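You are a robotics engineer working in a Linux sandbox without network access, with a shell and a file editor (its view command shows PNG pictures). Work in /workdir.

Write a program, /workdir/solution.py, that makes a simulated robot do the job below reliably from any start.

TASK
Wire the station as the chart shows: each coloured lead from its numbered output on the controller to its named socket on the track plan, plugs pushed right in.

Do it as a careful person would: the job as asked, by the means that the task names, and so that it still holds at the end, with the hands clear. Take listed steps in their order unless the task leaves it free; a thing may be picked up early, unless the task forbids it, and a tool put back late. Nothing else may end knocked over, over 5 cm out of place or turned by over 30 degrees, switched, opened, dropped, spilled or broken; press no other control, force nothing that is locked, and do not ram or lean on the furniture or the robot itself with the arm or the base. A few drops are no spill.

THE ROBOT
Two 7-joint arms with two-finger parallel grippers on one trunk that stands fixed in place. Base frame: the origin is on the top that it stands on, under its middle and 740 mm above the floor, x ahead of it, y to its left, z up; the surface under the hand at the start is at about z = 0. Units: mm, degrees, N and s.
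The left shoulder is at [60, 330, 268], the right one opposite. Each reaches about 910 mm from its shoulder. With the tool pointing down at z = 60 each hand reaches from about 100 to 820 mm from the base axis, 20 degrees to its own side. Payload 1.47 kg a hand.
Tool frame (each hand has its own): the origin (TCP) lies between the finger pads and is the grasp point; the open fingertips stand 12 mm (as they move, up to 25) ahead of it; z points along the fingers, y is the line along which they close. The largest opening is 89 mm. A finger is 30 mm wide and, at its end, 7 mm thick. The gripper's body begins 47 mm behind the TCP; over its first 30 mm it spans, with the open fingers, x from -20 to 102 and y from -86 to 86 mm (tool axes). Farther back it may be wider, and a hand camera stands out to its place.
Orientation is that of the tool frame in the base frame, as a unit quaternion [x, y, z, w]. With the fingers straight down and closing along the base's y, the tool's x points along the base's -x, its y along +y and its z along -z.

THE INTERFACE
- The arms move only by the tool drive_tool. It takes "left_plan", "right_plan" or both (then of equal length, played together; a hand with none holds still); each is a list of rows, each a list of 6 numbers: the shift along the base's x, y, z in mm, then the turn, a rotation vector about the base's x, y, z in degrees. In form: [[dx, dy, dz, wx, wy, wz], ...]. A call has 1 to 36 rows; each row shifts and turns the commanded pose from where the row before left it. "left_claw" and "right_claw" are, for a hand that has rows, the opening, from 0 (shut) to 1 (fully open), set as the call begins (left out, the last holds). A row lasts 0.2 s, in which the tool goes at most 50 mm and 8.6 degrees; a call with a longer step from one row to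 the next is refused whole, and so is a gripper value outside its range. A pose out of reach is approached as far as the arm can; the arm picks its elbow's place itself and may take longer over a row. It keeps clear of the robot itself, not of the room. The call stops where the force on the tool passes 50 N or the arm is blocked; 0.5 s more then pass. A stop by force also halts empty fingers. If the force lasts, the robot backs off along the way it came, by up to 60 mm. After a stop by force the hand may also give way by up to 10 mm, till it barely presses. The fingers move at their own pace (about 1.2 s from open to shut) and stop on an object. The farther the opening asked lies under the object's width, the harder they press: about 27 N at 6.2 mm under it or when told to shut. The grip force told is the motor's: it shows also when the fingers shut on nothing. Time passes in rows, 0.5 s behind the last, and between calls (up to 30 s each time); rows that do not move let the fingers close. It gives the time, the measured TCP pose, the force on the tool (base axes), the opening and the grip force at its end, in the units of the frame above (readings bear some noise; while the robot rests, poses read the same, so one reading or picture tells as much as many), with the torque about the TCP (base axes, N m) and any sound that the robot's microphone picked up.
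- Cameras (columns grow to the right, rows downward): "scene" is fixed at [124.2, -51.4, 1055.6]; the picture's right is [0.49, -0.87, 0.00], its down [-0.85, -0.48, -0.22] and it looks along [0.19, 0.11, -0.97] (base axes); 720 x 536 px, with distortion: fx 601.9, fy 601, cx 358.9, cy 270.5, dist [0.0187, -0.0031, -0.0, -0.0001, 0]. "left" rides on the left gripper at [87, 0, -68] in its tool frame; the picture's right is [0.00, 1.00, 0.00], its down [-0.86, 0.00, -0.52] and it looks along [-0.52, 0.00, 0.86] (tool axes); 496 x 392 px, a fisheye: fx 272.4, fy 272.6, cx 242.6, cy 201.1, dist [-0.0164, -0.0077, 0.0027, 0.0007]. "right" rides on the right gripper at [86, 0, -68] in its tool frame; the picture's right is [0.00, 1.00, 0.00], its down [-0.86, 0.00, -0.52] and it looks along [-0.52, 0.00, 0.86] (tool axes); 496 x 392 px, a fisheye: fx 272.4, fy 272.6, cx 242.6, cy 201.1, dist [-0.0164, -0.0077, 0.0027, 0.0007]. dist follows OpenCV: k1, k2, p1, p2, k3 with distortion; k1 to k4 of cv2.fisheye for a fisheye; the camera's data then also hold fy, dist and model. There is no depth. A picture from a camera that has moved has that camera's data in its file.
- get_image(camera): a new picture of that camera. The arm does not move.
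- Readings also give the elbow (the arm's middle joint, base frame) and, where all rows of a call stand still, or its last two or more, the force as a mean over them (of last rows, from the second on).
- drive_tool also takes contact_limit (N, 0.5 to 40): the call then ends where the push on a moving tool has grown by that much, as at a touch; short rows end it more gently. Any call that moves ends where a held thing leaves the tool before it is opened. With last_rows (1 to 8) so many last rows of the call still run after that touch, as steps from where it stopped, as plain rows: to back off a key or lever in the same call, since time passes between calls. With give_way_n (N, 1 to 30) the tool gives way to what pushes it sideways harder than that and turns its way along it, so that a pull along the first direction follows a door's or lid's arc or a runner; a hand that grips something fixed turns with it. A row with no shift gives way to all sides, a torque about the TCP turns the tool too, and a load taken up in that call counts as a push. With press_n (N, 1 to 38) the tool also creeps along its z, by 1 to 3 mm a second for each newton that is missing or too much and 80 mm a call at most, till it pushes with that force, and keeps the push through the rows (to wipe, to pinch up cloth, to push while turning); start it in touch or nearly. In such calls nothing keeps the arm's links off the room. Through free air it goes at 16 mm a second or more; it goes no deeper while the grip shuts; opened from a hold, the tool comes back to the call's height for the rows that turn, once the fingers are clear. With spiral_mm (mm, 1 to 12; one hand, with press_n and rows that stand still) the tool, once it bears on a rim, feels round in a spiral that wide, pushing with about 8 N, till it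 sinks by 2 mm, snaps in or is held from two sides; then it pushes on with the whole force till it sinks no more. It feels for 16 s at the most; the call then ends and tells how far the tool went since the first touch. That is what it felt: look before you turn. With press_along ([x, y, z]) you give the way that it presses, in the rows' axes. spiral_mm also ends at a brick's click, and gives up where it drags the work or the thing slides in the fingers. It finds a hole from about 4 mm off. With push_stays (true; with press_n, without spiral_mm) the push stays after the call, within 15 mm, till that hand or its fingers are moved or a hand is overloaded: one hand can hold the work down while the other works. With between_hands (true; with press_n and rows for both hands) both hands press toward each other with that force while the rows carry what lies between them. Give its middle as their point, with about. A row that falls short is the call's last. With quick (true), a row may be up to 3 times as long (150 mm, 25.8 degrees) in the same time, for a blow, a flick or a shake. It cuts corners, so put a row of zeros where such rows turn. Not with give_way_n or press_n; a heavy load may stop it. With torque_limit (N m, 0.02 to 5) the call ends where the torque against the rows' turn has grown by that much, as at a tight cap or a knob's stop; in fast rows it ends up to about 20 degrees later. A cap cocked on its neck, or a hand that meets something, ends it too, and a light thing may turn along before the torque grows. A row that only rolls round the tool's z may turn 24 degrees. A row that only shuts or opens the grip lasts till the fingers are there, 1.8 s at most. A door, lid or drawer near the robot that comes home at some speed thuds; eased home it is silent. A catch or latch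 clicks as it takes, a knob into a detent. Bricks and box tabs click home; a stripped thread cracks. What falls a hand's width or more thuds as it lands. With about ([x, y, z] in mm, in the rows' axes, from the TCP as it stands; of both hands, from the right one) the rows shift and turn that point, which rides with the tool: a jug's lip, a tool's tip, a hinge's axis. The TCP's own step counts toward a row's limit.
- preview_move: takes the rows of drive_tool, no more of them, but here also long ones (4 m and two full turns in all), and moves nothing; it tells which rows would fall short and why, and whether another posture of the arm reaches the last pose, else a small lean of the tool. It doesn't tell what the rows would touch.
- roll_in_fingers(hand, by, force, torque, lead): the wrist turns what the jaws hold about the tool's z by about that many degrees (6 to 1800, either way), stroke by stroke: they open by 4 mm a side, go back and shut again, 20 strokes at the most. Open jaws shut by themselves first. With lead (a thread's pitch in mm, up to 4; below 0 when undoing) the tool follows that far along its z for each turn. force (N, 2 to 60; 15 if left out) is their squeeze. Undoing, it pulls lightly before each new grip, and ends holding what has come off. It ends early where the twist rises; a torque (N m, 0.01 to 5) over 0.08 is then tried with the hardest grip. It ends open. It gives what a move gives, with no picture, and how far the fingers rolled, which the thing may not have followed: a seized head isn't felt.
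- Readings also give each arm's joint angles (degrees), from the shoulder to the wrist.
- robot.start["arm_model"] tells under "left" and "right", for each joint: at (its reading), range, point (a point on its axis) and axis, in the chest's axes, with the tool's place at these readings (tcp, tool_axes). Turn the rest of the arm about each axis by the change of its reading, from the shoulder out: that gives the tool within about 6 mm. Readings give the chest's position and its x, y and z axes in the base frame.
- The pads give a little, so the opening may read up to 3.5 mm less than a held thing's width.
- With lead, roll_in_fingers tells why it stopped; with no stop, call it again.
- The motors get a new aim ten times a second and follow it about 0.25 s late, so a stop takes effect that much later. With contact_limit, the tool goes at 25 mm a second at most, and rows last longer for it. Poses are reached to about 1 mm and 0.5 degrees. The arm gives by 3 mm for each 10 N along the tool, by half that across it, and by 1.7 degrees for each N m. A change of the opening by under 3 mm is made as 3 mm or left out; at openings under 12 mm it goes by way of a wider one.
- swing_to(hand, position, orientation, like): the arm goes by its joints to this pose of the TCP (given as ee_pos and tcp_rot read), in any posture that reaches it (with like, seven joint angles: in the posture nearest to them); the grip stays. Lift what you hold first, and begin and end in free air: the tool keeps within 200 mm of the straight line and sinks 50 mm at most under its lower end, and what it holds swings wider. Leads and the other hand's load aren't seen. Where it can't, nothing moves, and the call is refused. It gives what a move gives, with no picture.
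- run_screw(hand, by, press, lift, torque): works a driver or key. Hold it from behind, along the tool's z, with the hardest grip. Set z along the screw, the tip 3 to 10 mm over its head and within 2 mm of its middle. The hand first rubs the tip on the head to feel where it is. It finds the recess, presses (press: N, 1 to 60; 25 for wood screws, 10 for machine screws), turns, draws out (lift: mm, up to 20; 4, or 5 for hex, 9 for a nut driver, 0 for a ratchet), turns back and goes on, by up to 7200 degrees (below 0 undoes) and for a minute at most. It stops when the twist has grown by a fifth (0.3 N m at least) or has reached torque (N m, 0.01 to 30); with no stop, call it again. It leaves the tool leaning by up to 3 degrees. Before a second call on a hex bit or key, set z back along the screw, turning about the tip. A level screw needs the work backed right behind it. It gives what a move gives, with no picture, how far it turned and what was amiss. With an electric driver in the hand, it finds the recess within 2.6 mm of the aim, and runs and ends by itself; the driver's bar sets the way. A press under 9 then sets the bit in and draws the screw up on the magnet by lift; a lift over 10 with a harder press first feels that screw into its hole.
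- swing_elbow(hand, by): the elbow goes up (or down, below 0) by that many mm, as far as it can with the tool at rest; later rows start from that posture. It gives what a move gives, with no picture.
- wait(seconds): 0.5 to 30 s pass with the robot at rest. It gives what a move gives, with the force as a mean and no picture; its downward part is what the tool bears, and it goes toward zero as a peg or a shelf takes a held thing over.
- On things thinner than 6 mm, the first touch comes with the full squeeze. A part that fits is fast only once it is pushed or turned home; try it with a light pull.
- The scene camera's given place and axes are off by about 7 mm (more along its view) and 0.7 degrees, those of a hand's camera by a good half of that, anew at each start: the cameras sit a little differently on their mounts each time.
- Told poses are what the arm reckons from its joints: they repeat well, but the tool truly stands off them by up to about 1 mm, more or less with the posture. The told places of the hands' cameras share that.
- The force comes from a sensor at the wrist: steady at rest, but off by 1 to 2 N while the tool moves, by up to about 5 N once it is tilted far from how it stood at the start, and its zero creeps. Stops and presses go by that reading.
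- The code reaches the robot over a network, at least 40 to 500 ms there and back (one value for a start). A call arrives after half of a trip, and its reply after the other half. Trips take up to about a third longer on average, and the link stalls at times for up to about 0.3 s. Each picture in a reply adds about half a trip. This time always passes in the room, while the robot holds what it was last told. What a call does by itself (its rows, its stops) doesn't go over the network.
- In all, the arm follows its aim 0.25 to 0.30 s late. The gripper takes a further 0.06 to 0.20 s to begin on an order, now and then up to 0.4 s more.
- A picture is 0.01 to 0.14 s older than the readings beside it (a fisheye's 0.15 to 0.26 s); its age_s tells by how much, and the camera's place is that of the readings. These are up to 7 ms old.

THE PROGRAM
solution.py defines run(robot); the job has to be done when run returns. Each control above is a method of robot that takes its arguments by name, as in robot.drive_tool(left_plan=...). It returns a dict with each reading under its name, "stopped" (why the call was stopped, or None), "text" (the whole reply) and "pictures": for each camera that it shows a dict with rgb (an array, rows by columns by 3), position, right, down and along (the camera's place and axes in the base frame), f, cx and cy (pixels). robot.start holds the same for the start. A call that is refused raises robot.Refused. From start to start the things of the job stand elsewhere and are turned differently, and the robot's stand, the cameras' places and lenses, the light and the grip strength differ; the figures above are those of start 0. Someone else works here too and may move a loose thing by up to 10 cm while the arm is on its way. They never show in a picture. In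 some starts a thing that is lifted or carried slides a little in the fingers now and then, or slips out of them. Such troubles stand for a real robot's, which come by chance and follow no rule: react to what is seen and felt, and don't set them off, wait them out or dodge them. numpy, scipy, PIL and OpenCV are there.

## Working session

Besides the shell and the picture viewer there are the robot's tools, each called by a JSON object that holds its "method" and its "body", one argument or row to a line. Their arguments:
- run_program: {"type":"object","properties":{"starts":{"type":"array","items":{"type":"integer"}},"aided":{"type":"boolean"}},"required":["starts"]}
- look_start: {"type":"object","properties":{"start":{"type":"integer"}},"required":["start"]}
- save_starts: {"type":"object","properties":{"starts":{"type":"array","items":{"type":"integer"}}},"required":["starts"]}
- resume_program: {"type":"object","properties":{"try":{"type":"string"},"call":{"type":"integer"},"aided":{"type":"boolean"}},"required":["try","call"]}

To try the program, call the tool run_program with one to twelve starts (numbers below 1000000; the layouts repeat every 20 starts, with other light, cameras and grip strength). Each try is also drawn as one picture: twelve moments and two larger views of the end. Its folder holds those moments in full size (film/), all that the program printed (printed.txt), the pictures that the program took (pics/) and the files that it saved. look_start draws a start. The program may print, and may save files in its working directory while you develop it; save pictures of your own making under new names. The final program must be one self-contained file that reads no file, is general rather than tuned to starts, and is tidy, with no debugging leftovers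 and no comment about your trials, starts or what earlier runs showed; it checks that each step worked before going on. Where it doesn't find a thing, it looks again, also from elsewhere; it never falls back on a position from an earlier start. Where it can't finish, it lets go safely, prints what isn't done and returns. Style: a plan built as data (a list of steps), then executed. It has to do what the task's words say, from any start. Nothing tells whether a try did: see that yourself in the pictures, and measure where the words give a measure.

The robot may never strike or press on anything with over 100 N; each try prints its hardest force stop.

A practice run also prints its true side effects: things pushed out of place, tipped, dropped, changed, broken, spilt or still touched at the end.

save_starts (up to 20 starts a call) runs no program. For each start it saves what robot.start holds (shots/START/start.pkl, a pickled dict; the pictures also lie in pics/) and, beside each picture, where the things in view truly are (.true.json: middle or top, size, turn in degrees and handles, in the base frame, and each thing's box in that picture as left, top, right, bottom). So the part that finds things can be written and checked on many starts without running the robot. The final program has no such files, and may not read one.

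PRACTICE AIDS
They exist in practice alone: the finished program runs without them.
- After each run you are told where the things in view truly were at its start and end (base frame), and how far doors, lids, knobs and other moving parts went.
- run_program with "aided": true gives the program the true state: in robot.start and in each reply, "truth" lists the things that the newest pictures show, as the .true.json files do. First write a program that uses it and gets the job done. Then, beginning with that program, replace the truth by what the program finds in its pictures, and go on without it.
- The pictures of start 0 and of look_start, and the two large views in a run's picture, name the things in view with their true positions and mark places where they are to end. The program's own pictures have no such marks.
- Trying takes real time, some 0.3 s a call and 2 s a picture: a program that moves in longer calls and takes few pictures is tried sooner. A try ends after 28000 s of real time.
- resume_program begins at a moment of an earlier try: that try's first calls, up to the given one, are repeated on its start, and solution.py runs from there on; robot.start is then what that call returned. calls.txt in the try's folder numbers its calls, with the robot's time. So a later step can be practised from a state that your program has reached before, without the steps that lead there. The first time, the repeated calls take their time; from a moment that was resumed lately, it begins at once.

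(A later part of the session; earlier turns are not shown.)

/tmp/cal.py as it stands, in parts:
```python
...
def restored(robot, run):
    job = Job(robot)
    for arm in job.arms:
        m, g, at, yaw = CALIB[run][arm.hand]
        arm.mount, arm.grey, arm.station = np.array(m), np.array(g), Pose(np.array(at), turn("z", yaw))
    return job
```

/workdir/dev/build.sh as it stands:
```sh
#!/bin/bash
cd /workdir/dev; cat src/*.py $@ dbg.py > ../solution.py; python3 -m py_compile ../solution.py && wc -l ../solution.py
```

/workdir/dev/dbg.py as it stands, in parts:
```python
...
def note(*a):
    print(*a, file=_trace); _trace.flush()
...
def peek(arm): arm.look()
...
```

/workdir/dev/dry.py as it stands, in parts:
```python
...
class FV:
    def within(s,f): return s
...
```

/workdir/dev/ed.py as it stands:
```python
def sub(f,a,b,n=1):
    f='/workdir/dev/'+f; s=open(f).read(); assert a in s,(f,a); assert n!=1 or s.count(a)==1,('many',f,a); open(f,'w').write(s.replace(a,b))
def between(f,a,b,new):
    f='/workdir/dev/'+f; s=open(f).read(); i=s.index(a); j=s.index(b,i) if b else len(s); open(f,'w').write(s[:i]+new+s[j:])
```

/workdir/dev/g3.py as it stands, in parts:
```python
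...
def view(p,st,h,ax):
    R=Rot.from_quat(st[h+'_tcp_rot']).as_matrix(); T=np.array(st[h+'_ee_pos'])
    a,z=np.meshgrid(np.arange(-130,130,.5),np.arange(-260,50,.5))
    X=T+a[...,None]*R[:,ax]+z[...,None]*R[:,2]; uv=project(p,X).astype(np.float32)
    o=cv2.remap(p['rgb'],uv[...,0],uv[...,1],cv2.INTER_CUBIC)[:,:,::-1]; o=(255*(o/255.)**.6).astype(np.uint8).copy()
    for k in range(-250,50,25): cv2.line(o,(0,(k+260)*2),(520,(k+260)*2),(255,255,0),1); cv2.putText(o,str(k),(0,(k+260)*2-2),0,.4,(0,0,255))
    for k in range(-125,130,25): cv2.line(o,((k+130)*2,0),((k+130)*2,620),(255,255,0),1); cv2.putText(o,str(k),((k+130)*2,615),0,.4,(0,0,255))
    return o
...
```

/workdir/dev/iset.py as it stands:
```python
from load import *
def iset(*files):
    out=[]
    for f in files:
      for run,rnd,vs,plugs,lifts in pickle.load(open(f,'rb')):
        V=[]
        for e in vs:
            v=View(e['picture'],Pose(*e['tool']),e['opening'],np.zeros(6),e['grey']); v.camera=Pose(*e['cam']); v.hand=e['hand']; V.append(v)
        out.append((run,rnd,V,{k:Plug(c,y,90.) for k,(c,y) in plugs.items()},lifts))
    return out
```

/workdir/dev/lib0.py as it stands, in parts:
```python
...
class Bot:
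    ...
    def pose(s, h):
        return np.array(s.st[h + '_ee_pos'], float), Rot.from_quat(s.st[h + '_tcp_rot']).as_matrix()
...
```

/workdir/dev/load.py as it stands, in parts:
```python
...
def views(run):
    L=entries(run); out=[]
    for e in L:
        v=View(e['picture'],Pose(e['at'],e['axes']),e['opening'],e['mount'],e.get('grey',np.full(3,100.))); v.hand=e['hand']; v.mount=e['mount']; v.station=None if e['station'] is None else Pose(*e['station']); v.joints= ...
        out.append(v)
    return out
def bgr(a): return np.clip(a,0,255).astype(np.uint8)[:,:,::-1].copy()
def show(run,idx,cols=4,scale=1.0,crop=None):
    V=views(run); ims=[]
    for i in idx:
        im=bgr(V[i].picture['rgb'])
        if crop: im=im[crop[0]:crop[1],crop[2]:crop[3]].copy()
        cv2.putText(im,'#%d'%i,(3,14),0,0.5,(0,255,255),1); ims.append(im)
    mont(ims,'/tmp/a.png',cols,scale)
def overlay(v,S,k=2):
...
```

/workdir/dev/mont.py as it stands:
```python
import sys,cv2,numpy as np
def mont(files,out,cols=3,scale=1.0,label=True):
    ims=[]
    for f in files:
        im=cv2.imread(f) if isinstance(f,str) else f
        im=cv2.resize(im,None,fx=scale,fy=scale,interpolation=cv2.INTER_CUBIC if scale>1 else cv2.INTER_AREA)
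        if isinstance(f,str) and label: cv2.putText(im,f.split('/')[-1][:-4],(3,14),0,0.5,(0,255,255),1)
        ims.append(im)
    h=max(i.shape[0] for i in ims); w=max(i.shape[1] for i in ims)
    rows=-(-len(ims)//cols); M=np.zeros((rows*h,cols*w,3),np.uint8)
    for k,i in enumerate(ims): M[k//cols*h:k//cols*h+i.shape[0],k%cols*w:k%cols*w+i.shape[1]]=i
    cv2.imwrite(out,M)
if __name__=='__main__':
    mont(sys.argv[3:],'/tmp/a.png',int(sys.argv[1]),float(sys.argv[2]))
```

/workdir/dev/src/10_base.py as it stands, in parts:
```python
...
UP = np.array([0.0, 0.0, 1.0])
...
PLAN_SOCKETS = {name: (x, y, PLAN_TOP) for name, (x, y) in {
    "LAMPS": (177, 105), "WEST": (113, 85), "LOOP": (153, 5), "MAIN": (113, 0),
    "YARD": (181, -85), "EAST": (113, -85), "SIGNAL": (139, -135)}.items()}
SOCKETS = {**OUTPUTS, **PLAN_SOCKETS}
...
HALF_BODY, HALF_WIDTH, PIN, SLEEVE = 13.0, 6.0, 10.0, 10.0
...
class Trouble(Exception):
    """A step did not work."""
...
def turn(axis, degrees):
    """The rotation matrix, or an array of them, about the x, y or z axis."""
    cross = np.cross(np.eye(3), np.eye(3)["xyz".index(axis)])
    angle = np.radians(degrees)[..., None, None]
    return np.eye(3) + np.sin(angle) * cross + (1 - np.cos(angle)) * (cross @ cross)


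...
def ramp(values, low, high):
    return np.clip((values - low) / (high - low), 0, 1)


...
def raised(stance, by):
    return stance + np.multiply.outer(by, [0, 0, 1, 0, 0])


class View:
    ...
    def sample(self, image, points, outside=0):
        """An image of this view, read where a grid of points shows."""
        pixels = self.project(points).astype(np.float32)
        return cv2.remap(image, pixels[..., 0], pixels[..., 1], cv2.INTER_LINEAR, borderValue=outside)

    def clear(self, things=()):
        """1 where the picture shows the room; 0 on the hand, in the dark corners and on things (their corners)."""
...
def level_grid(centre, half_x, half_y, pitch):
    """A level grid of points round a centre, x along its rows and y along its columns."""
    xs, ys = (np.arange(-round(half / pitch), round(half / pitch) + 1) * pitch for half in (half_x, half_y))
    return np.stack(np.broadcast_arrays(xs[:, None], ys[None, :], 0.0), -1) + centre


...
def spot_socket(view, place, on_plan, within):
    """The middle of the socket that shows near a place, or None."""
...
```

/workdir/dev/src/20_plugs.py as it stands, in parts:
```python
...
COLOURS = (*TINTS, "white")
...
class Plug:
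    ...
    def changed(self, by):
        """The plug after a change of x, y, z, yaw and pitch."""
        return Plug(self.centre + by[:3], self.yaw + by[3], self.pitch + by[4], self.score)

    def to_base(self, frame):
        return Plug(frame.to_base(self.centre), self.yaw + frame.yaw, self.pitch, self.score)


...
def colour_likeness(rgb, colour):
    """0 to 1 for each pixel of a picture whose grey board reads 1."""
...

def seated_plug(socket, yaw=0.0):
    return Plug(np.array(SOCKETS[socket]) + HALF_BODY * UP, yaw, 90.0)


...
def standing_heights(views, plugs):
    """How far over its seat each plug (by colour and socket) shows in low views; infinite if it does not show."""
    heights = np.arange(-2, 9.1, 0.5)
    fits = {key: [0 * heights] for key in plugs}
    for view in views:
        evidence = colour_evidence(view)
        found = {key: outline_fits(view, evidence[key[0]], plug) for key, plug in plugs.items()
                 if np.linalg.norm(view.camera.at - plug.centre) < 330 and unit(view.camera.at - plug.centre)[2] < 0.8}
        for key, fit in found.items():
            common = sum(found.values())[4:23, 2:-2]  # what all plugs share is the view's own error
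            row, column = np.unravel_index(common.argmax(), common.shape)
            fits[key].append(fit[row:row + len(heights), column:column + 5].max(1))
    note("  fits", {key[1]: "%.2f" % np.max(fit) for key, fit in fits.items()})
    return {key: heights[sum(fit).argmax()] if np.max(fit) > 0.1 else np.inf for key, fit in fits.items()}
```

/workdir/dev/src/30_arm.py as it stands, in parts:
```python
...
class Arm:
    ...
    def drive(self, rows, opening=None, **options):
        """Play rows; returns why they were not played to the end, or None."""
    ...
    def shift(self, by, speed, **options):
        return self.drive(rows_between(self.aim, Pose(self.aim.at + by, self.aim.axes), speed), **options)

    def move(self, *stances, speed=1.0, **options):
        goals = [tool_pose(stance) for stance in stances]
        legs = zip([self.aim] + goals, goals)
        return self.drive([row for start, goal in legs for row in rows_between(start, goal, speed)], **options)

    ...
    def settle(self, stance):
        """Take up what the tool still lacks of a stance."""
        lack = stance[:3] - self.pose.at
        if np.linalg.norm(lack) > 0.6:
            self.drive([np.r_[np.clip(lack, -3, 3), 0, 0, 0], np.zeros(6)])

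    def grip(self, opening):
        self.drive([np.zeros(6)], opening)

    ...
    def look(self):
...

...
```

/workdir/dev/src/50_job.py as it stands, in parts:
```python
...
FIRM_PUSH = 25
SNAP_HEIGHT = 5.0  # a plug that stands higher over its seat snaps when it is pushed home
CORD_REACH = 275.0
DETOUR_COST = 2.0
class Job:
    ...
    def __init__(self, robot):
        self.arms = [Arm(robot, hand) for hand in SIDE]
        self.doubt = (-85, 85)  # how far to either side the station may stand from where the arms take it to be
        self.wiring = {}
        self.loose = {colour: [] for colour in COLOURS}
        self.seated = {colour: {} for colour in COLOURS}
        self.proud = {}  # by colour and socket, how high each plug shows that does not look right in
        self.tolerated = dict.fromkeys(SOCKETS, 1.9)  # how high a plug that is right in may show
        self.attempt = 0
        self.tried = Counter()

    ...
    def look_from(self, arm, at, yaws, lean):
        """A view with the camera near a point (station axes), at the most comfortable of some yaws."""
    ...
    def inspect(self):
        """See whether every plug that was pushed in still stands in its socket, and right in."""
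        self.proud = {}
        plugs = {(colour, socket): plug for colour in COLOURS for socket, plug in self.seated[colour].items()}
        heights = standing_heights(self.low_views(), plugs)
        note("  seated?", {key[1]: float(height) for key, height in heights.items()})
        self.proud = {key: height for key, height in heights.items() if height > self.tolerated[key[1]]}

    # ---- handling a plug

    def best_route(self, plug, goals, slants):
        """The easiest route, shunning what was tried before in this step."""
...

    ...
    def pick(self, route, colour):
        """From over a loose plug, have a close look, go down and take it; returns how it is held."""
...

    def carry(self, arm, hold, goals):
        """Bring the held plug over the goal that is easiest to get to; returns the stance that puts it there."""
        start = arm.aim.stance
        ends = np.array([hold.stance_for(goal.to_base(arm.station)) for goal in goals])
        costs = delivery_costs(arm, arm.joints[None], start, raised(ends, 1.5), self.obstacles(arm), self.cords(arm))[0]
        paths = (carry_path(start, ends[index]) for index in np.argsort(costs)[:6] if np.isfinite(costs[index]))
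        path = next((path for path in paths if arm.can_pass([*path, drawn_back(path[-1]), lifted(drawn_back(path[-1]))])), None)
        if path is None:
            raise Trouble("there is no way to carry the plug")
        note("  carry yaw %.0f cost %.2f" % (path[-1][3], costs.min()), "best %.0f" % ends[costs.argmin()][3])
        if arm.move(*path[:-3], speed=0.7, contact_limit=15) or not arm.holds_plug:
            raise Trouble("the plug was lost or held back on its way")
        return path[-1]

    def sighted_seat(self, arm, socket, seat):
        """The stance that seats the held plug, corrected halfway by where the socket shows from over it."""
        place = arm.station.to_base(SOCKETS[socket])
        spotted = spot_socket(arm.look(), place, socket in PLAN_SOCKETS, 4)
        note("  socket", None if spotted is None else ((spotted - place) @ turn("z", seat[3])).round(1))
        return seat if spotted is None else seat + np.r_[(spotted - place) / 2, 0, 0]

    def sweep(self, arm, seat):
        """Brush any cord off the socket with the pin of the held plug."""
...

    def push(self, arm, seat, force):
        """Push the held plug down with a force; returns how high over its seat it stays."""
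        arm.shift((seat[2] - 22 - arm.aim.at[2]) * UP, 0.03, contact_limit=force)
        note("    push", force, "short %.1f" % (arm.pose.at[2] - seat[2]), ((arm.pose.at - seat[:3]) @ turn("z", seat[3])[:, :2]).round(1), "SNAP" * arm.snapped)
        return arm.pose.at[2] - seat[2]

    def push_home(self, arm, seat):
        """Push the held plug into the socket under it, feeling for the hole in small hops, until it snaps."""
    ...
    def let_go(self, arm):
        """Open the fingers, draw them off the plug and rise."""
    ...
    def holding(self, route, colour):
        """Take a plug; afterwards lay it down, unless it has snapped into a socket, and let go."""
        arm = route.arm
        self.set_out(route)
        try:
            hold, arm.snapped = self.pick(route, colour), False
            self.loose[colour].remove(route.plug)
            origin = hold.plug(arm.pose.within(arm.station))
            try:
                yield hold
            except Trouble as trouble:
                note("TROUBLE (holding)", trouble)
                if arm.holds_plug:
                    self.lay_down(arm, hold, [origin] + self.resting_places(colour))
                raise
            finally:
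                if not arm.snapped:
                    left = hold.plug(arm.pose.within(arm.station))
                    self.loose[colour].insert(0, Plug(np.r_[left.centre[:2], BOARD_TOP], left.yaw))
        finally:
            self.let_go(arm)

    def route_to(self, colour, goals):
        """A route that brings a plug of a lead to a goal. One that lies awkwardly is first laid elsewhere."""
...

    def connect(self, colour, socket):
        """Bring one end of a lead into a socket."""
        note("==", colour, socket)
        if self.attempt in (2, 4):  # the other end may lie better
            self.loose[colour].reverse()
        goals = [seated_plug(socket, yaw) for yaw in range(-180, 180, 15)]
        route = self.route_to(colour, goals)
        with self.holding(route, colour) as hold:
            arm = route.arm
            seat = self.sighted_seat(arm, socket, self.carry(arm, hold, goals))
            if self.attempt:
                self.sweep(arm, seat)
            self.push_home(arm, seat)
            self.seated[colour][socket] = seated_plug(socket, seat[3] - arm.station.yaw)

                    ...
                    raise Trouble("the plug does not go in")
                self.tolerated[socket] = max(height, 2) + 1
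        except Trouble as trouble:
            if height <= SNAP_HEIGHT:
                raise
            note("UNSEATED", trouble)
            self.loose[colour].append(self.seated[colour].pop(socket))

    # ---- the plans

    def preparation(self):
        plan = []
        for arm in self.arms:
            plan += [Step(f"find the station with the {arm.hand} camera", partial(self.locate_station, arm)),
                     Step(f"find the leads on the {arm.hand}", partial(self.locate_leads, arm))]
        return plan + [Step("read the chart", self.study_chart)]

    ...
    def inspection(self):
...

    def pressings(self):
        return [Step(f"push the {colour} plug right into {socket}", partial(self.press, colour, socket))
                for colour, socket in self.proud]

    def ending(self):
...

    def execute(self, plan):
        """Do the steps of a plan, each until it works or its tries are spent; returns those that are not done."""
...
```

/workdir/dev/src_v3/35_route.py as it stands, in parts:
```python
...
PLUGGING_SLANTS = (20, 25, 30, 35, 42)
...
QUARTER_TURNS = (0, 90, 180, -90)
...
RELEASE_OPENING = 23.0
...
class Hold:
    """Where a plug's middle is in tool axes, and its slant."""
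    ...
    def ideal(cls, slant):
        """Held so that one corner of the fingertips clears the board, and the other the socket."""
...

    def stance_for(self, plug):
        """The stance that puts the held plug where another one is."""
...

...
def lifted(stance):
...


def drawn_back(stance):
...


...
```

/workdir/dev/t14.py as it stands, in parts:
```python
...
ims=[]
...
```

```bash
cd /workdir/dev; cat > t37.py <<'E'
from iset import *
import load
load.note=lambda *a: FIT.update(a[1])
FIT={}
def mk(mode,lo,hi):
  def colour_evidence(view):
    likenesses = {colour: colour_likeness(view.rgb, colour) for colour in COLOURS}
    _, saturation, value = cv2.split(cv2.cvtColor(view.rgb, cv2.COLOR_RGB2HSV))
    pale = ramp(value, lo, hi) * (ramp(saturation, 0.42, 0.32) if mode<2 else 1)
    evidence = {}
    for colour, own in {**likenesses, "white": pale}.items():
        others = cv2.dilate(np.max([likenesses[other] for other in COLOURS if other != colour], 0), np.ones((3, 3)))
        if colour=='white' and mode: own=np.maximum(own,others)
        evidence[colour] = np.float32((own - (1 - own) * (1 - others)) * view.clear())
    return evidence
  return colour_evidence
D=[d for d in iset('set17.pkl','set18.pkl') if d[1]==0]
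print([d[0][-2:] for d in D])
for a in eval(sys.argv[1]):
    load.colour_evidence=mk(*a); R=[]
    for run,rnd,vs,plugs,lifts in D:
        h=load.standing_heights(vs,plugs); R.append((h['white','EAST'],float(FIT['EAST']),h['white','output 4']))
    print(a); print(np.array(R).T)
E
(python3 t37.py '[(0,.55,.95),(1,.55,.95)]' > /tmp/o1 & python3 t37.py '[(2,.55,.95),(2,.45,.8)]' > /tmp/o2; wait); cat /tmp/o1 /tmp/o2; sed -n '543,545p' ../runs/018_start70/calls.txt
```

```text
['42', '43', '47', '51', '53', '54', '57', '59', '60', '61', '64', '65', '66', '68', '69', '70', '72', '75', '76', '78']
(0, 0.55, 0.95)
[[0.5  3.5  0.5  0.5  1.   1.   0.5  0.5  1.   0.5  1.   1.   7.   1.5  1.   1.   1.   1.   0.5  1.5 ]
 [0.18 0.15 0.14 0.17 0.15 0.19 0.2  0.2  0.16 0.14 0.17 0.16 0.21 0.18 0.23 0.17 0.16 0.18 0.18 0.14]
 [0.5  1.   0.5  0.5  0.5  1.   0.5  3.5  1.   1.   0.5  1.5  1.   0.5  0.5  1.   2.   1.   0.5  1.  ]]
(1, 0.55, 0.95)
[[0.5  3.5  0.5  0.5  1.   1.   0.   0.   1.   1.   0.5  0.5  0.5  1.5  0.5  1.   1.   1.   0.   1.  ]
 [0.18 0.15 0.12 0.17 0.15 0.16 0.17 0.17 0.16 0.14 0.17 0.16 0.17 0.16 0.2  0.17 0.16 0.18 0.18 0.14]
 [0.5  1.   0.5  0.5  0.5  1.   1.   3.5  1.   1.   1.   1.5  1.   0.5  1.   1.   2.   1.   1.   1.  ]]
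['42', '43', '47', '51', '53', '54', '57', '59', '60', '61', '64', '65', '66', '68', '69', '70', '72', '75', '76', '78']
(2, 0.55, 0.95)
[[0.5  3.   0.5  0.5  1.   1.   0.   0.   1.   1.   0.5  1.   0.5  1.   1.   0.5  1.   1.   0.5  1.  ]
 [0.18 0.16 0.11 0.17 0.15 0.16 0.17 0.15 0.16 0.14 0.17 0.16 0.16 0.16 0.19 0.17 0.16 0.18 0.18 0.14]
 [0.5  1.   0.5  0.5  0.5  1.   1.   3.5  1.   1.   1.   1.5  1.   0.5  1.   1.   2.   1.   1.   1.  ]]
(2, 0.45, 0.8)
[[1.   3.    inf 0.5  0.5  0.5  0.   0.   0.5  0.5  0.5  0.5  0.5  1.   0.5  1.   0.5  0.5  0.5  1.  ]
 [0.16 0.13 0.1  0.14 0.12 0.15 0.15 0.13 0.14 0.14 0.14 0.15 0.16 0.15 0.18 0.16 0.15 0.16 0.17 0.14]
 [0.5  0.5  0.5  0.   0.5  1.   0.5  3.   1.   1.   0.5  1.   1.   0.5  0.5  1.   1.5  0.5  0.5  0.5 ]]
543 1060.1 s preview_move
544 1081.0 s drive_tool
545 1082.2 s wait
```

```bash
cd /workdir/dev; cp -r src src_v4; python3 - <<'E'
from ed import *
P='src/20_plugs.py'
between(P,'''    _, saturation, value = cv2.split(cv2.cvtColor(view.rgb, cv2.COLOR_RGB2HSV))
    pale''','''        evidence[colour] = np''','''    evidence = {}
    for colour, own in likenesses.items():
        others = cv2.dilate(np.max([likenesses[other] for other in COLOURS if other != colour], 0), np.ones((3, 3)))
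        if colour == "white":  # a standing white plug can be told only from dark ground
            own = np.maximum(ramp(view.rgb.max(2), 0.5, 0.85), others)
''')
sub(P,"np.max(fit) > 0.1 else","np.max(fit) > 0.08 else")
sub(P,'''def seated_plug(''','''def cord_points(view, place):
    """The points round a socket, from its middle, at which a cord shows, if it lies there."""
    grid = level_grid(place + 2 * UP, 16, 16, 0.5)
    likeness = np.max([colour_likeness(view.rgb, colour) for colour in COLOURS], 0) * view.clear()
    return grid[cv2.morphologyEx(view.sample(np.float32(likeness), grid), cv2.MORPH_OPEN, np.ones((4, 4))) > 0.5] - place


def seated_plug(''')
J='src/50_job.py'
between(J,"        self.proud = {}  # by","        self.attempt = 0",'''        self.proud = {}  # by colour and socket, how high each plug shows that does not look right in
        self.reseatings = Counter()
''')
sub(J,'''        self.proud = {key: height for key, height in heights.items() if height > self.tolerated[key[1]]}
''','''        self.proud = {key: height for key, height in heights.items()
                      if height >= PROUD + self.reseatings[key] and self.reseatings[key] < 2}
''')
sub(J,"SNAP_HEIGHT = 5.0  # a plug that stands higher over its seat snaps when it is pushed home\n","PROUD = 2.0\n")
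sub(J,'''    def carry(self''','''    def unplug(self, route):
        """From over a plug that stands in a socket, take it and pull it out; returns how it is held."""
        arm, hold = route.arm, Hold.ideal(route.slant)
        stance = hold.stance_for(replace(route.plug, yaw=route.plug.yaw + route.skew).to_base(arm.station))
        arm.move(lifted(drawn_back(stance)), opening=RELEASE_OPENING)
        if arm.move(drawn_back(stance), stance, speed=0.2, contact_limit=6):
            raise Trouble("the fingers met something over the plug")
        arm.settle(stance)
        arm.grip(0)
        peek(arm)
        if not arm.holds_plug:
            raise Trouble("the fingers did not close on the plug")
        arm.shift((PIN + 5) * UP, 0.1, contact_limit=FIRM_PUSH)
        return hold

    def carry(self''')
between(J,"    def sighted_seat(","    def push(self",'''    def sweep(self, arm, seat, cord, reach):
        """Set the pin of the held plug down by the socket, away from a cord, and push the cord off with it."""
        way = max(turn("z", np.arange(0, 360, 15))[..., 0], key=lambda way: np.linalg.norm(cord + 7 * way, axis=1).min())
        note("  sweep", way.round(1), reach)
        arm.move(raised(seat - np.r_[7 * way, 0, 0], PIN + 7), speed=0.15, contact_limit=8)
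        self.push(arm, seat, 3.5)
        arm.shift(1.2 * UP, 0.1)
        arm.shift((7 + reach) * way, 0.1, contact_limit=4)
        peek(arm)
        arm.move(raised(arm.aim.stance, 10), lifted(seat), speed=0.2, contact_limit=8)

    def prepared_seat(self, arm, socket, seat):
        """Clear a socket of cords; returns the stance that seats the held plug, put halfway to where the socket shows."""
        place, view = arm.station.to_base(SOCKETS[socket]), arm.look()
        for reach in (16, 22, 28):
            cord = cord_points(view, place)
            note("  cord", np.linalg.norm(cord, axis=1).min(initial=99).round(1))
            if (np.linalg.norm(cord, axis=1) < 10).any():
                self.sweep(arm, seat, cord, reach)
                view = arm.look()
            else:
                break
        spotted = spot_socket(view, place, socket in PLAN_SOCKETS, 4)
        note("  socket", None if spotted is None else ((spotted - place) @ turn("z", seat[3])).round(1))
        return seat if spotted is None else seat + np.r_[(spotted - place) / 2, 0, 0]

''')
sub(J,'''            hold, arm.snapped = self.pick(route, colour), False
''','''            hold = self.unplug(route) if route.plug.pitch == 90 else self.pick(route, colour)
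            arm.snapped = False
''')
between(J,"    def connect(self","    # ---- the plans",'''    def plug_in(self, route, colour, socket, goals):
        with self.holding(route, colour) as hold:
            arm = route.arm
            seat = self.prepared_seat(arm, socket, self.carry(arm, hold, goals))
            self.push_home(arm, seat)
            self.seated[colour][socket] = seated_plug(socket, seat[3] - arm.station.yaw)

    def connect(self, colour, socket):
        """Bring one end of a lead into a socket."""
        note("==", colour, socket)
        if self.attempt in (2, 4):  # the other end may lie better
            self.loose[colour].reverse()
        goals = [seated_plug(socket, yaw) for yaw in range(-180, 180, 15)]
        self.plug_in(self.route_to(colour, goals), colour, socket, goals)

    def reseat(self, colour, socket):
        """Pull out a plug that does not look right in, and plug it in anew."""
        note("== press", colour, socket)
        if socket not in self.seated[colour]:
            return
        height = self.proud[colour, socket]
        plug = self.seated[colour].pop(socket).changed(np.r_[0, 0, height if np.isfinite(height) else PROUD, 0, 0])
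        self.loose[colour].append(plug)
        goals = [seated_plug(socket, plug.yaw + skew) for skew in QUARTER_TURNS]
        try:
            route = self.best_route(plug, goals, PLUGGING_SLANTS)
            if route is None:
                raise Trouble(f"no hand can take the {colour} plug where it stands")
            self.plug_in(route, colour, socket, [goals[QUARTER_TURNS.index(route.skew)]])
            self.reseatings[colour, socket] += 1
        except Trouble:
            if plug in self.loose[colour] and (height < 5 or self.attempt == 0):
                self.loose[colour].remove(plug)
                self.seated[colour][socket] = seated_plug(socket, plug.yaw)
            raise

''')
sub(J,"partial(self.press, colour, socket)","partial(self.reseat, colour, socket)")
E
cat > h_sweep.py <<'E'
def run(robot):
    from_run = '018_start78' if abs(robot.start['right_ee_pos'][1] + 106.3) < 0.5 else '018_start70'
    job = restored(robot, from_run); job.doubt = (0,)
    arm = job.arms[1]
    st = arm.pose.stance; z = {'018_start78': 80.3, '018_start70': 81.4}[from_run]
    seat = np.r_[{'018_start78': [226.8, -106.6], '018_start70': [225.7, -105.8]}[from_run], z, st[3:]]
    seat = job.prepared_seat(arm, 'output 6', seat)
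    job.push_home(arm, seat)
    job.let_go(arm)
    wiring = {"blue": ("output 1", "LOOP"), "yellow": ("output 2", "YARD"), "red": ("output 3", "MAIN"),"white": ("output 4", "EAST"), "green": ("output 5", "WEST"), "orange": ("output 6", "LAMPS"),"purple": ("output 7", "SIGNAL")}
    job.wiring = wiring
    for c, ss in wiring.items():
        for s in ss: job.seated[c][s] = seated_plug(s, YAWS[from_run][c, s])
    job.execute(job.inspection())
    job.proud = {('orange', 'output 6'): 0.0, ('white', 'EAST'): 0.0, ('red', 'MAIN'): np.inf}
    job.execute(job.pressings())
    job.execute(job.inspection())
    job.execute(job.ending())
E
python3 state.py 018_start78 018_start70 > h_state.py; python3 - <<'E' >> h_state.py
import pickle
print('YAWS=',{d[0]:{k:round(float(p[1]),1) for k,p in d[3].items()} for d in pickle.load(open('set18.pkl','rb')) if d[0][-2:] in('70','78')})
E
./build.sh h_state.py h_sweep.py
```

```text
1495 ../solution.py
```

{"method": "resume_program", "body": {
  "try": "018_start78",
  "call": 544
}}

```text
start 78: the program ran to its end; ended at 1444 s after 286 calls; force stops 0; side effects: none; picture: runs/019_start78/film.png
truly, at the start (base frame, mm): red lead middle [340.0, -244.0, 14.0]; red plug middle [231.0, -217.0, 18.0], turned 85.0 degrees; red plug middle [228.0, -250.0, 18.0], turned 85.0 degrees; blue lead middle [383.0, 232.0, 14.0]; blue plug middle [275.0, 258.0, 18.0], turned 85.0 degrees; blue plug middle [272.0, 225.0, 18.0], turned 85.0 degrees; yellow lead middle [327.0, -384.0, 14.0]; yellow plug middle [219.0, -357.0, 18.0], turned 85.0 degrees; yellow plug middle [216.0, -389.0, 18.0], turned 85.0 degrees; green lead middle [377.0, 165.0, 14.0]; green plug middle [269.0, 191.0, 18.0], turned 85.0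 degrees; green plug middle [266.0, 158.0, 18.0], turned 85.0 degrees; white lead middle [389.0, 298.0, 14.0]; white plug middle [281.0, 325.0, 18.0], turned 85.0 degrees; white plug middle [278.0, 292.0, 18.0], turned 85.0 degrees; purple lead middle [333.0, -314.0, 14.0]
truly, at the end (base frame, mm): red lead middle [307.0, -64.0, 68.0]; red plug middle [378.0, -28.0, 51.0], turned -22.0 degrees; red plug middle [259.0, 12.0, 61.0], turned 113.0 degrees; blue lead middle [370.0, 29.0, 69.0]; blue plug middle [407.0, -39.0, 52.0], turned -21.0 degrees; blue plug middle [266.0, 95.0, 61.0], turned 83.0 degrees; yellow lead middle [323.0, -73.0, 104.0]; yellow plug middle [427.0, -131.0, 51.0], turned 8.0 degrees; yellow plug middle [262.0, 53.0, 61.0], turned 100.0 degrees; green lead middle [331.0, 7.0, 68.0]; green plug middle [251.0, -72.0, 61.0], turned -35.0 degrees; green plug middle [375.0, 44.0, 52.0], turned 39.0 degrees; white lead middle [343.0, -59.0, 67.0]; white plug middle [359.0, -125.0, 52.0], turned 10.0 degrees; white plug middle [256.0, -30.0, 63.0], turned 73.0 degrees; purple lead middle [342.0, -117.0, 83.0]
cpu 7 t 1444 calls 282
```

```bash
cd /workdir/dev; grep -v "^   \.\|fits" ../runs/019_start78/trace.txt | cut -c1-230; grep -A7 -m2 "  sweep" ../runs/019_start78/trace.txt | cut -c1-130; cat > t38.py <<'E'
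from load import *
V=views(sys.argv[1]); ims=[]
for i,s in eval(sys.argv[2]):
    v=V[i].within(V[i].station); place=np.array(SOCKETS[s],float)
    im=bgr(v.sample(v.rgb,level_grid(place+2*UP,40,40,.33))*130)[::-1,::-1].copy(); cv2.circle(im,(121,121),26,(255,255,0),1); cv2.putText(im,'#%d'%i,(2,12),0,0.45,(0,255,255),1); ims.append(im)
mont(ims,'/tmp/a.png',5,1)
E
```

```text
  cord 3.2
  sweep [1.  0.3 0. ] 16
    push 3.5 short 10.5 [-6.4 -3.9] 
  cord 4.0
  sweep [1. 0. 0.] 22
    push 3.5 short 10.6 [-6.1 -3.1] 
  cord 4.0
  sweep [1. 0. 0.] 28
    push 3.5 short 10.5 [-7.3 -2.8] 
  socket [0.6 0.5 0. ]
  hop (0, 0)
    push 3.5 short 10.7 [-0.1  0.3] 
    push 9 short 7.6 [0.1 0.2] 
    push 16 short 4.2 [-0.1  0.6] 
    push 25 short 2.8 [-0.7  0.6] SNAP
  seated? {'output 3': 0.0, 'MAIN': -1.5, 'output 6': 3.5, 'LAMPS': 0.0, 'output 2': 0.0, 'YARD': 0.0, 'output 5': 0.0, 'WEST': -0.5, 'output 1': -1.0, 'LOOP': 1.0, 'output 7': -1.0, 'SIGNAL': 1.0, 'output 4': 1.0, 'EAST': 1.0}
== press orange output 6
l 0.20 s35 k0 | l 0.22 s30 k0 | l 0.23 s42 k0 | r 0.23 s42 k0
      text: left joints allow a turn about the tool's z of: [100.0, -240.0] heard: pop
  carry yaw -20 cost 0.06 best -20
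  cord 3.2
  sweep [1. 0. 0.] 16
    push 3.5 short 6.9 [-6.7 -3.4] 
  cord 3.2
  sweep [1.  0.3 0. ] 22
    push 3.5 short 6.6 [-5.9 -4.1] 
  cord 3.2
  sweep [1. 0. 0.] 28
    push 3.5 short 7.0 [-7.  -1.7] 
  socket None
  hop (0, 0)
    push 3.5 short 6.8 [0.4 0. ] 
    push 9 short 4.9 [0.  0.1] 
    push 16 short -1.1 [ 0.1 -0.4] SNAP
    push 25 short -1.8 [-0.2 -0.5] SNAP
== press white EAST
r 0.25 s20 k0 | l 0.27 s20 k0 | r 0.44 s25 k0 | l 0.45 s25 k0
      text: right joints allow a turn about the tool's z of: [210.0, -130.0] heard: pop
  carry yaw -80 cost 0.13 best -80
  cord 99.0
  socket [-0.7  0.6  0. ]
  hop (0, 0)
    push 3.5 short 8.9 [ 0.4 -0.7] 
    push 9 short 5.8 [ 0.2 -0.4] 
    push 16 short 1.0 [ 0.1 -0.3] SNAP
    push 25 short -0.5 [ 0.2 -0.4] SNAP
== press red MAIN
r 0.20 s20 k0 | r 0.31 s25 k0 | l 0.38 s20 k0 | r 0.42 s30 k0
TROUBLE the fingers met something over the plug
== press red MAIN
l 0.38 s20 k0 | l 0.47 s25 k0 | l 0.57 s30 k0 | l 0.65 s35 k0
      text: left joints allow a turn about the tool's z of: [130.0, -270.0] heard: pop
  carry yaw -80 cost 0.18 best -80
  cord 11.8
  socket [-0.9 -0.6  0. ]
  hop (0, 0)
    push 3.5 short 17.9 [0.5 0.7] 
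    push 9 short 17.6 [ 0.8 -0.2] 
    push 16 short 17.4 [ 1.5 -0. ] 
  hop (-2.5, 0)
    push 3.5 short 16.9 [-2.9  0.6] 
    push 9 short 17.0 [-3.4  0.7] 
    push 16 short 16.9 [-2.6  1. ] 
  hop (-0.5, 2.3)
    push 3.5 short 17.2 [0.8 2.6] 
    push 9 short 16.8 [-0.6  3.1] 
    push 16 short 15.0 [0.9 3.4] 
  hop (-0.5, -2.3)
    push 3.5 short 13.8 [-1.3 -1. ] 
    push 9 short 13.3 [-1.  -0.5] 
    push 16 short 11.6 [-1.  -0.3] 
  hop (2.5, 0)
    push 3.5 short 14.1 [1.5 1.2] 
    push 9 short 13.2 [1.4 1.6] 
    push 16 short 11.0 [3.6 1.8] 
  hop (-5, 0)
    push 3.5 short 13.0 [-5.3  0.2] 
    push 9 short 12.8 [-5.1  0.3] 
    push 16 short 11.9 [-3.6  0.2] 
  hop (5, 0)
    push 3.5 short 10.8 [5.  0.6] 
    push 9 short 10.4 [4.7 0.5] 
    push 16 short 9.7 [6.6 0.8] 
  hop (-3, 2.3)
    push 3.5 short 11.1 [-3.   2.2] 
    push 9 short 10.8 [-2.8  2.7] 
    push 16 short 9.3 [-1.5  2.9] 
    push 25 short 1.2 [4.4 2. ] 
TROUBLE (holding) the plug does not go in
  carry yaw -80 cost 0.04 best -80
TROUBLE the plug does not go in
== press red MAIN
  seated? {'output 3': 0.0, 'LAMPS': 0.0, 'output 6': 3.5, 'output 2': 0.0, 'YARD': -0.5, 'output 5': 0.0, 'WEST': 0.0, 'output 1': -1.5, 'LOOP': 0.5, 'output 7': -1.5, 'SIGNAL': 0.5, 'output 4': 2.5, 'EAST': 0.5}
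  sweep [1.  0.3 0. ] 16
   .3 t1010 r n=9 {'contact_limit': 8} at 219.9 -108.7 96.9 err -0.1 -0.3 -0.4/0.1 F -0.6 -0.2 0.3 op 12.0 J [79, -16, 3, 163, -50
   .4 t1012 r n=29 {'contact_limit': 3.5} at 219.5 -108.0 90.8 err -0.5 0.4 32.5/0.1 F -0.8 -0.1 0.7 op 12.0 J [79, -15, 3, 163, -
    push 3.5 short 10.5 [-6.4 -3.9] 
   .5 t1013 r n=1  at 219.8 -108.1 91.8 err 0.3 -0.1 -0.2/0.0 F -0.5 -0.6 0.1 op 12.0 J [79, -15, 3, 163, -51, 56, -39] 
   .6 t1015 r n=6 {'contact_limit': 4} at 241.7 -102.6 91.3 err -0.0 -0.6 -0.7/0.0 F -0.7 -0.1 0.0 op 12.0 J [76, -13, 1, 162, -55
   .8 r look #1
   .9 t1020 r n=9 {'contact_limit': 8} at 227.0 -107.1 154.8 err 0.2 -0.5 -0.2/0.1 F -0.3 -0.1 -0.2 op 12.0 J [79, -27, 3, 161, -4
--
  sweep [1. 0. 0.] 22
   .12 t1024 r n=9 {'contact_limit': 8} at 220.2 -107.0 97.2 err 0.4 -0.4 -0.1/0.1 F -0.5 0.0 0.1 op 12.0 J [77, -16, 5, 163, -50,
   .13 t1026 r n=29 {'contact_limit': 3.5} at 220.0 -107.4 90.9 err 0.2 -0.8 32.6/0.1 F -1.1 -0.3 1.2 op 12.0 J [77, -15, 5, 163, 
    push 3.5 short 10.6 [-6.1 -3.1] 
   .14 t1027 r n=1  at 220.0 -107.4 91.8 err 0.0 0.0 -0.3/0.0 F -0.7 0.2 -0.1 op 12.0 J [77, -15, 5, 163, -50, 55, -39] 
   .15 t1029 r n=7 {'contact_limit': 4} at 248.4 -107.8 91.6 err -0.6 -0.4 -0.5/0.0 F -0.6 -0.2 -0.1 op 12.0 J [73, -14, 2, 162, -
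   .17 r look #3
   .18 t1034 r n=9 {'contact_limit': 8} at 226.2 -106.5 154.7 err -0.6 0.1 -0.3/0.1 F -0.4 -0.1 -0.3 op 12.0 J [78, -27, 5, 161, -
```

```bash
cd /workdir/dev; grep -n "look #\|^==\|sweep" ../runs/019_start78/trace.txt | awk '{printf "%s %s;", $(NF-1), $NF}' | cut -c1-900; python3 - <<'E'
from load import *
V=views('019_start78'); ims=[]
for i in (0,1,2,5,6):
    v=V[i].within(V[i].station); place=np.array(SOCKETS['output 6'],float)
    im=bgr(v.sample(v.rgb,level_grid(place+2*UP,60,60,.5))*130)[::-1,::-1].copy(); cv2.circle(im,(120,120),17,(255,255,0),1); cv2.putText(im,'#%d'%i,(2,12),0,0.45,(0,255,255),1); ims.append(im)
mont(ims,'/tmp/a.png',5,1)
E
```

```text
look #0;] 16;look #1;look #2;0.] 22;look #3;look #4;0.] 28;look #5;look #6;look #7;look #8;look #9;look #10;look #11;look #12;look #13;look #14;look #15;output 6;look #16;look #17;0.] 16;look #18;look #19;] 22;look #20;look #21;0.] 28;look #22;look #23;look #24;white EAST;look #25;look #26;look #27;red MAIN;look #28;red MAIN;look #29;look #30;look #31;look #32;look #33;look #34;look #35;look #36;look #37;look #38;look #39;red MAIN;look #40;look #41;look #42;look #43;look #44;look #45;look #46;look #47;
```

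View /tmp/a.png

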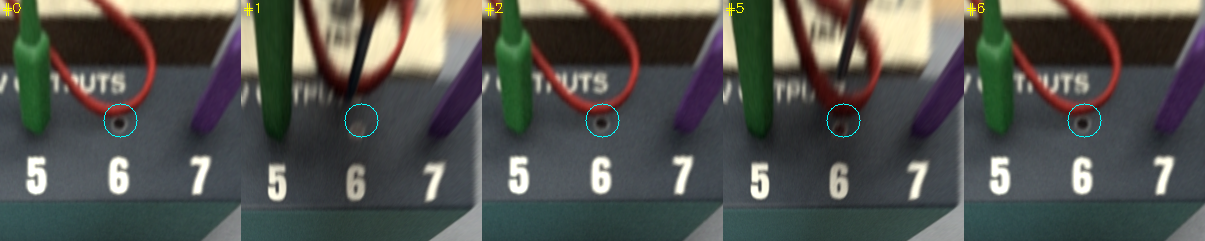

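```bash
cd /workdir/dev
grep -h "heard" ../runs/017*/trace.txt | grep -o "heard.*" | sort | uniq -c; cat > h_twist.py <<'E'
def run(robot):
    job = restored(robot, '018_start78'); job.doubt = (0,)
    arm = job.arms[1]
    st = arm.pose.stance
    seat = np.r_[226.8, -106.6, 80.3, st[3:]]
    job.push_home(arm, seat)
    place = arm.station.to_base(SOCKETS['output 6'])
    for a in (45, -45, -45, 45, 45, -45):
        n = 8
        arm.drive([np.r_[0, 0, 0, 0, 0, a / n]] * n, press_n=15, press_along=[0, 0, -1], about=((place - arm.pose.at) * [1, 1, 0]).tolist())
        arm.aim = arm.pose
        job.push(arm, seat, 20)
        peek(arm)
    job.let_go(arm)
    for x, y, yaw in ((20, -250, 65), (-90, -130, 35)):
        job.look_from(arm, (x, y, 190), [yaw], -30)
E
./build.sh h_state.py h_twist.py
```

```text
      2 heard: pop
      4 heard: thud
1493 ../solution.py
```

{"method": "resume_program", "body": {
  "try": "018_start78",
  "call": 544
}}

```text
start 78: the program ran to its end; ended at 1069 s after 43 calls; force stops 0; side effects: none; picture: runs/020_start78/film.png
truly, at the start (base frame, mm): red lead middle [340.0, -244.0, 14.0]; red plug middle [231.0, -217.0, 18.0], turned 85.0 degrees; red plug middle [228.0, -250.0, 18.0], turned 85.0 degrees; blue lead middle [383.0, 232.0, 14.0]; blue plug middle [275.0, 258.0, 18.0], turned 85.0 degrees; blue plug middle [272.0, 225.0, 18.0], turned 85.0 degrees; yellow lead middle [327.0, -384.0, 14.0]; yellow plug middle [219.0, -357.0, 18.0], turned 85.0 degrees; yellow plug middle [216.0, -389.0, 18.0], turned 85.0 degrees; green lead middle [377.0, 165.0, 14.0]; green plug middle [269.0, 191.0, 18.0], turned 85.0 degrees; green plug middle [266.0, 158.0, 18.0], turned 85.0 degrees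; white lead middle [389.0, 298.0, 14.0]; white plug middle [281.0, 325.0, 18.0], turned 85.0 degrees; white plug middle [278.0, 292.0, 18.0], turned 85.0 degrees; purple lead middle [333.0, -314.0, 14.0]
truly, at the end (base frame, mm): red lead middle [296.0, -69.0, 70.0]; red plug middle [367.0, -40.0, 52.0], turned 8.0 degrees; red plug middle [258.0, 12.0, 61.0], turned 114.0 degrees; blue lead middle [370.0, 29.0, 69.0]; blue plug middle [407.0, -39.0, 52.0], turned -21.0 degrees; blue plug middle [266.0, 95.0, 61.0], turned 83.0 degrees; yellow lead middle [322.0, -71.0, 104.0]; yellow plug middle [427.0, -131.0, 51.0], turned 9.0 degrees; yellow plug middle [262.0, 53.0, 61.0], turned 100.0 degrees; green lead middle [331.0, 9.0, 67.0]; green plug middle [252.0, -72.0, 63.0], turned -32.0 degrees; green plug middle [375.0, 44.0, 52.0], turned 39.0 degrees; white lead middle [353.0, -56.0, 82.0]; white plug middle [359.0, -125.0, 52.0], turned 9.0 degrees; white plug middle [256.0, -30.0, 62.0], turned 69.0 degrees; purple lead middle [340.0, -119.0, 79.0]
cpu 1 t 1068 calls 43
```

```bash
cd /workdir; ls; ls dev dev/src dev/src_v4; wc -l dev/src/*.py; grep -n push runs/020_start78/trace.txt | head -50; ls runs | tail -20
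```

```text
__pycache__
dev
pics
runs
shots
solution.py
start0
dev:
ba0.pkl
ba0.py
build.sh
cam.py
charts.pkl
dbg.py
dry.py
e1.py
e2.py
e3.py
ed.py
g1.py
g2.py
g3.py
g4.py
g5.py
h_state.py
h_sweep.py
h_twist.py
inject.py
insp.py
iset.py
kin.py
lib0.py
load.py
mk5.py
mkset.py
mont.py
set17.pkl
set18.pkl
sm.py
src
src_v1
src_v2
src_v3
src_v4
state.py
survey5.pkl
t1.py
t10.py
t11.py
t12.py
t13.py
t14.py
t15.py
t16.py
t17.py
t18.py
t19.py
t2.py
t20.py
t21.py
t22.py
t23.py
t24.py
t25.py
t26.py
t27.py
t28.py
t29.py
t3.py
t30.py
t31.py
t32.py
t33.py
t34.py
t35.py
t36.py
t37.py
t38.py
t4.py
t4x.py
t5.py
t6.py
t7.py
t8.py
t9.py
tr.sh
tr2.sh

dev/src:
10_base.py
20_plugs.py
22_chart.py
25_room.py
30_arm.py
35_route.py
50_job.py

dev/src_v4:
10_base.py
20_plugs.py
22_chart.py
25_room.py
30_arm.py
35_route.py
50_job.py
  277 dev/src/10_base.py
  228 dev/src/20_plugs.py
   69 dev/src/22_chart.py
  157 dev/src/25_room.py
  147 dev/src/30_arm.py
  102 dev/src/35_route.py
  447 dev/src/50_job.py
 1427 total
5:    push 3.5 short 10.4 [-0.   0.3] 
7:    push 9 short 6.4 [-0.3  0.4] 
9:    push 16 short 2.2 [-0.6  0.3] SNAP
11:    push 25 short -1.1 [-2.   0.5] SNAP
15:    push 20 short -3.4 [  2.9 -13. ] SNAP
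20:    push 20 short -3.5 [-1.2  3.9] SNAP
25:    push 20 short -3.2 [ 7.6 18.3] SNAP
30:    push 20 short -3.4 [-1.3  4.3] SNAP
35:    push 20 short -3.6 [  3.  -12.3] SNAP
40:    push 20 short -3.3 [0.2 4. ] SNAP
017_start47
017_start51
017_start53
017_start54
017_start57
017_start59
018_start60
018_start61
018_start64
018_start65
018_start66
018_start68
018_start69
018_start70
018_start72
018_start75
018_start76
018_start78
019_start78
020_start78
```

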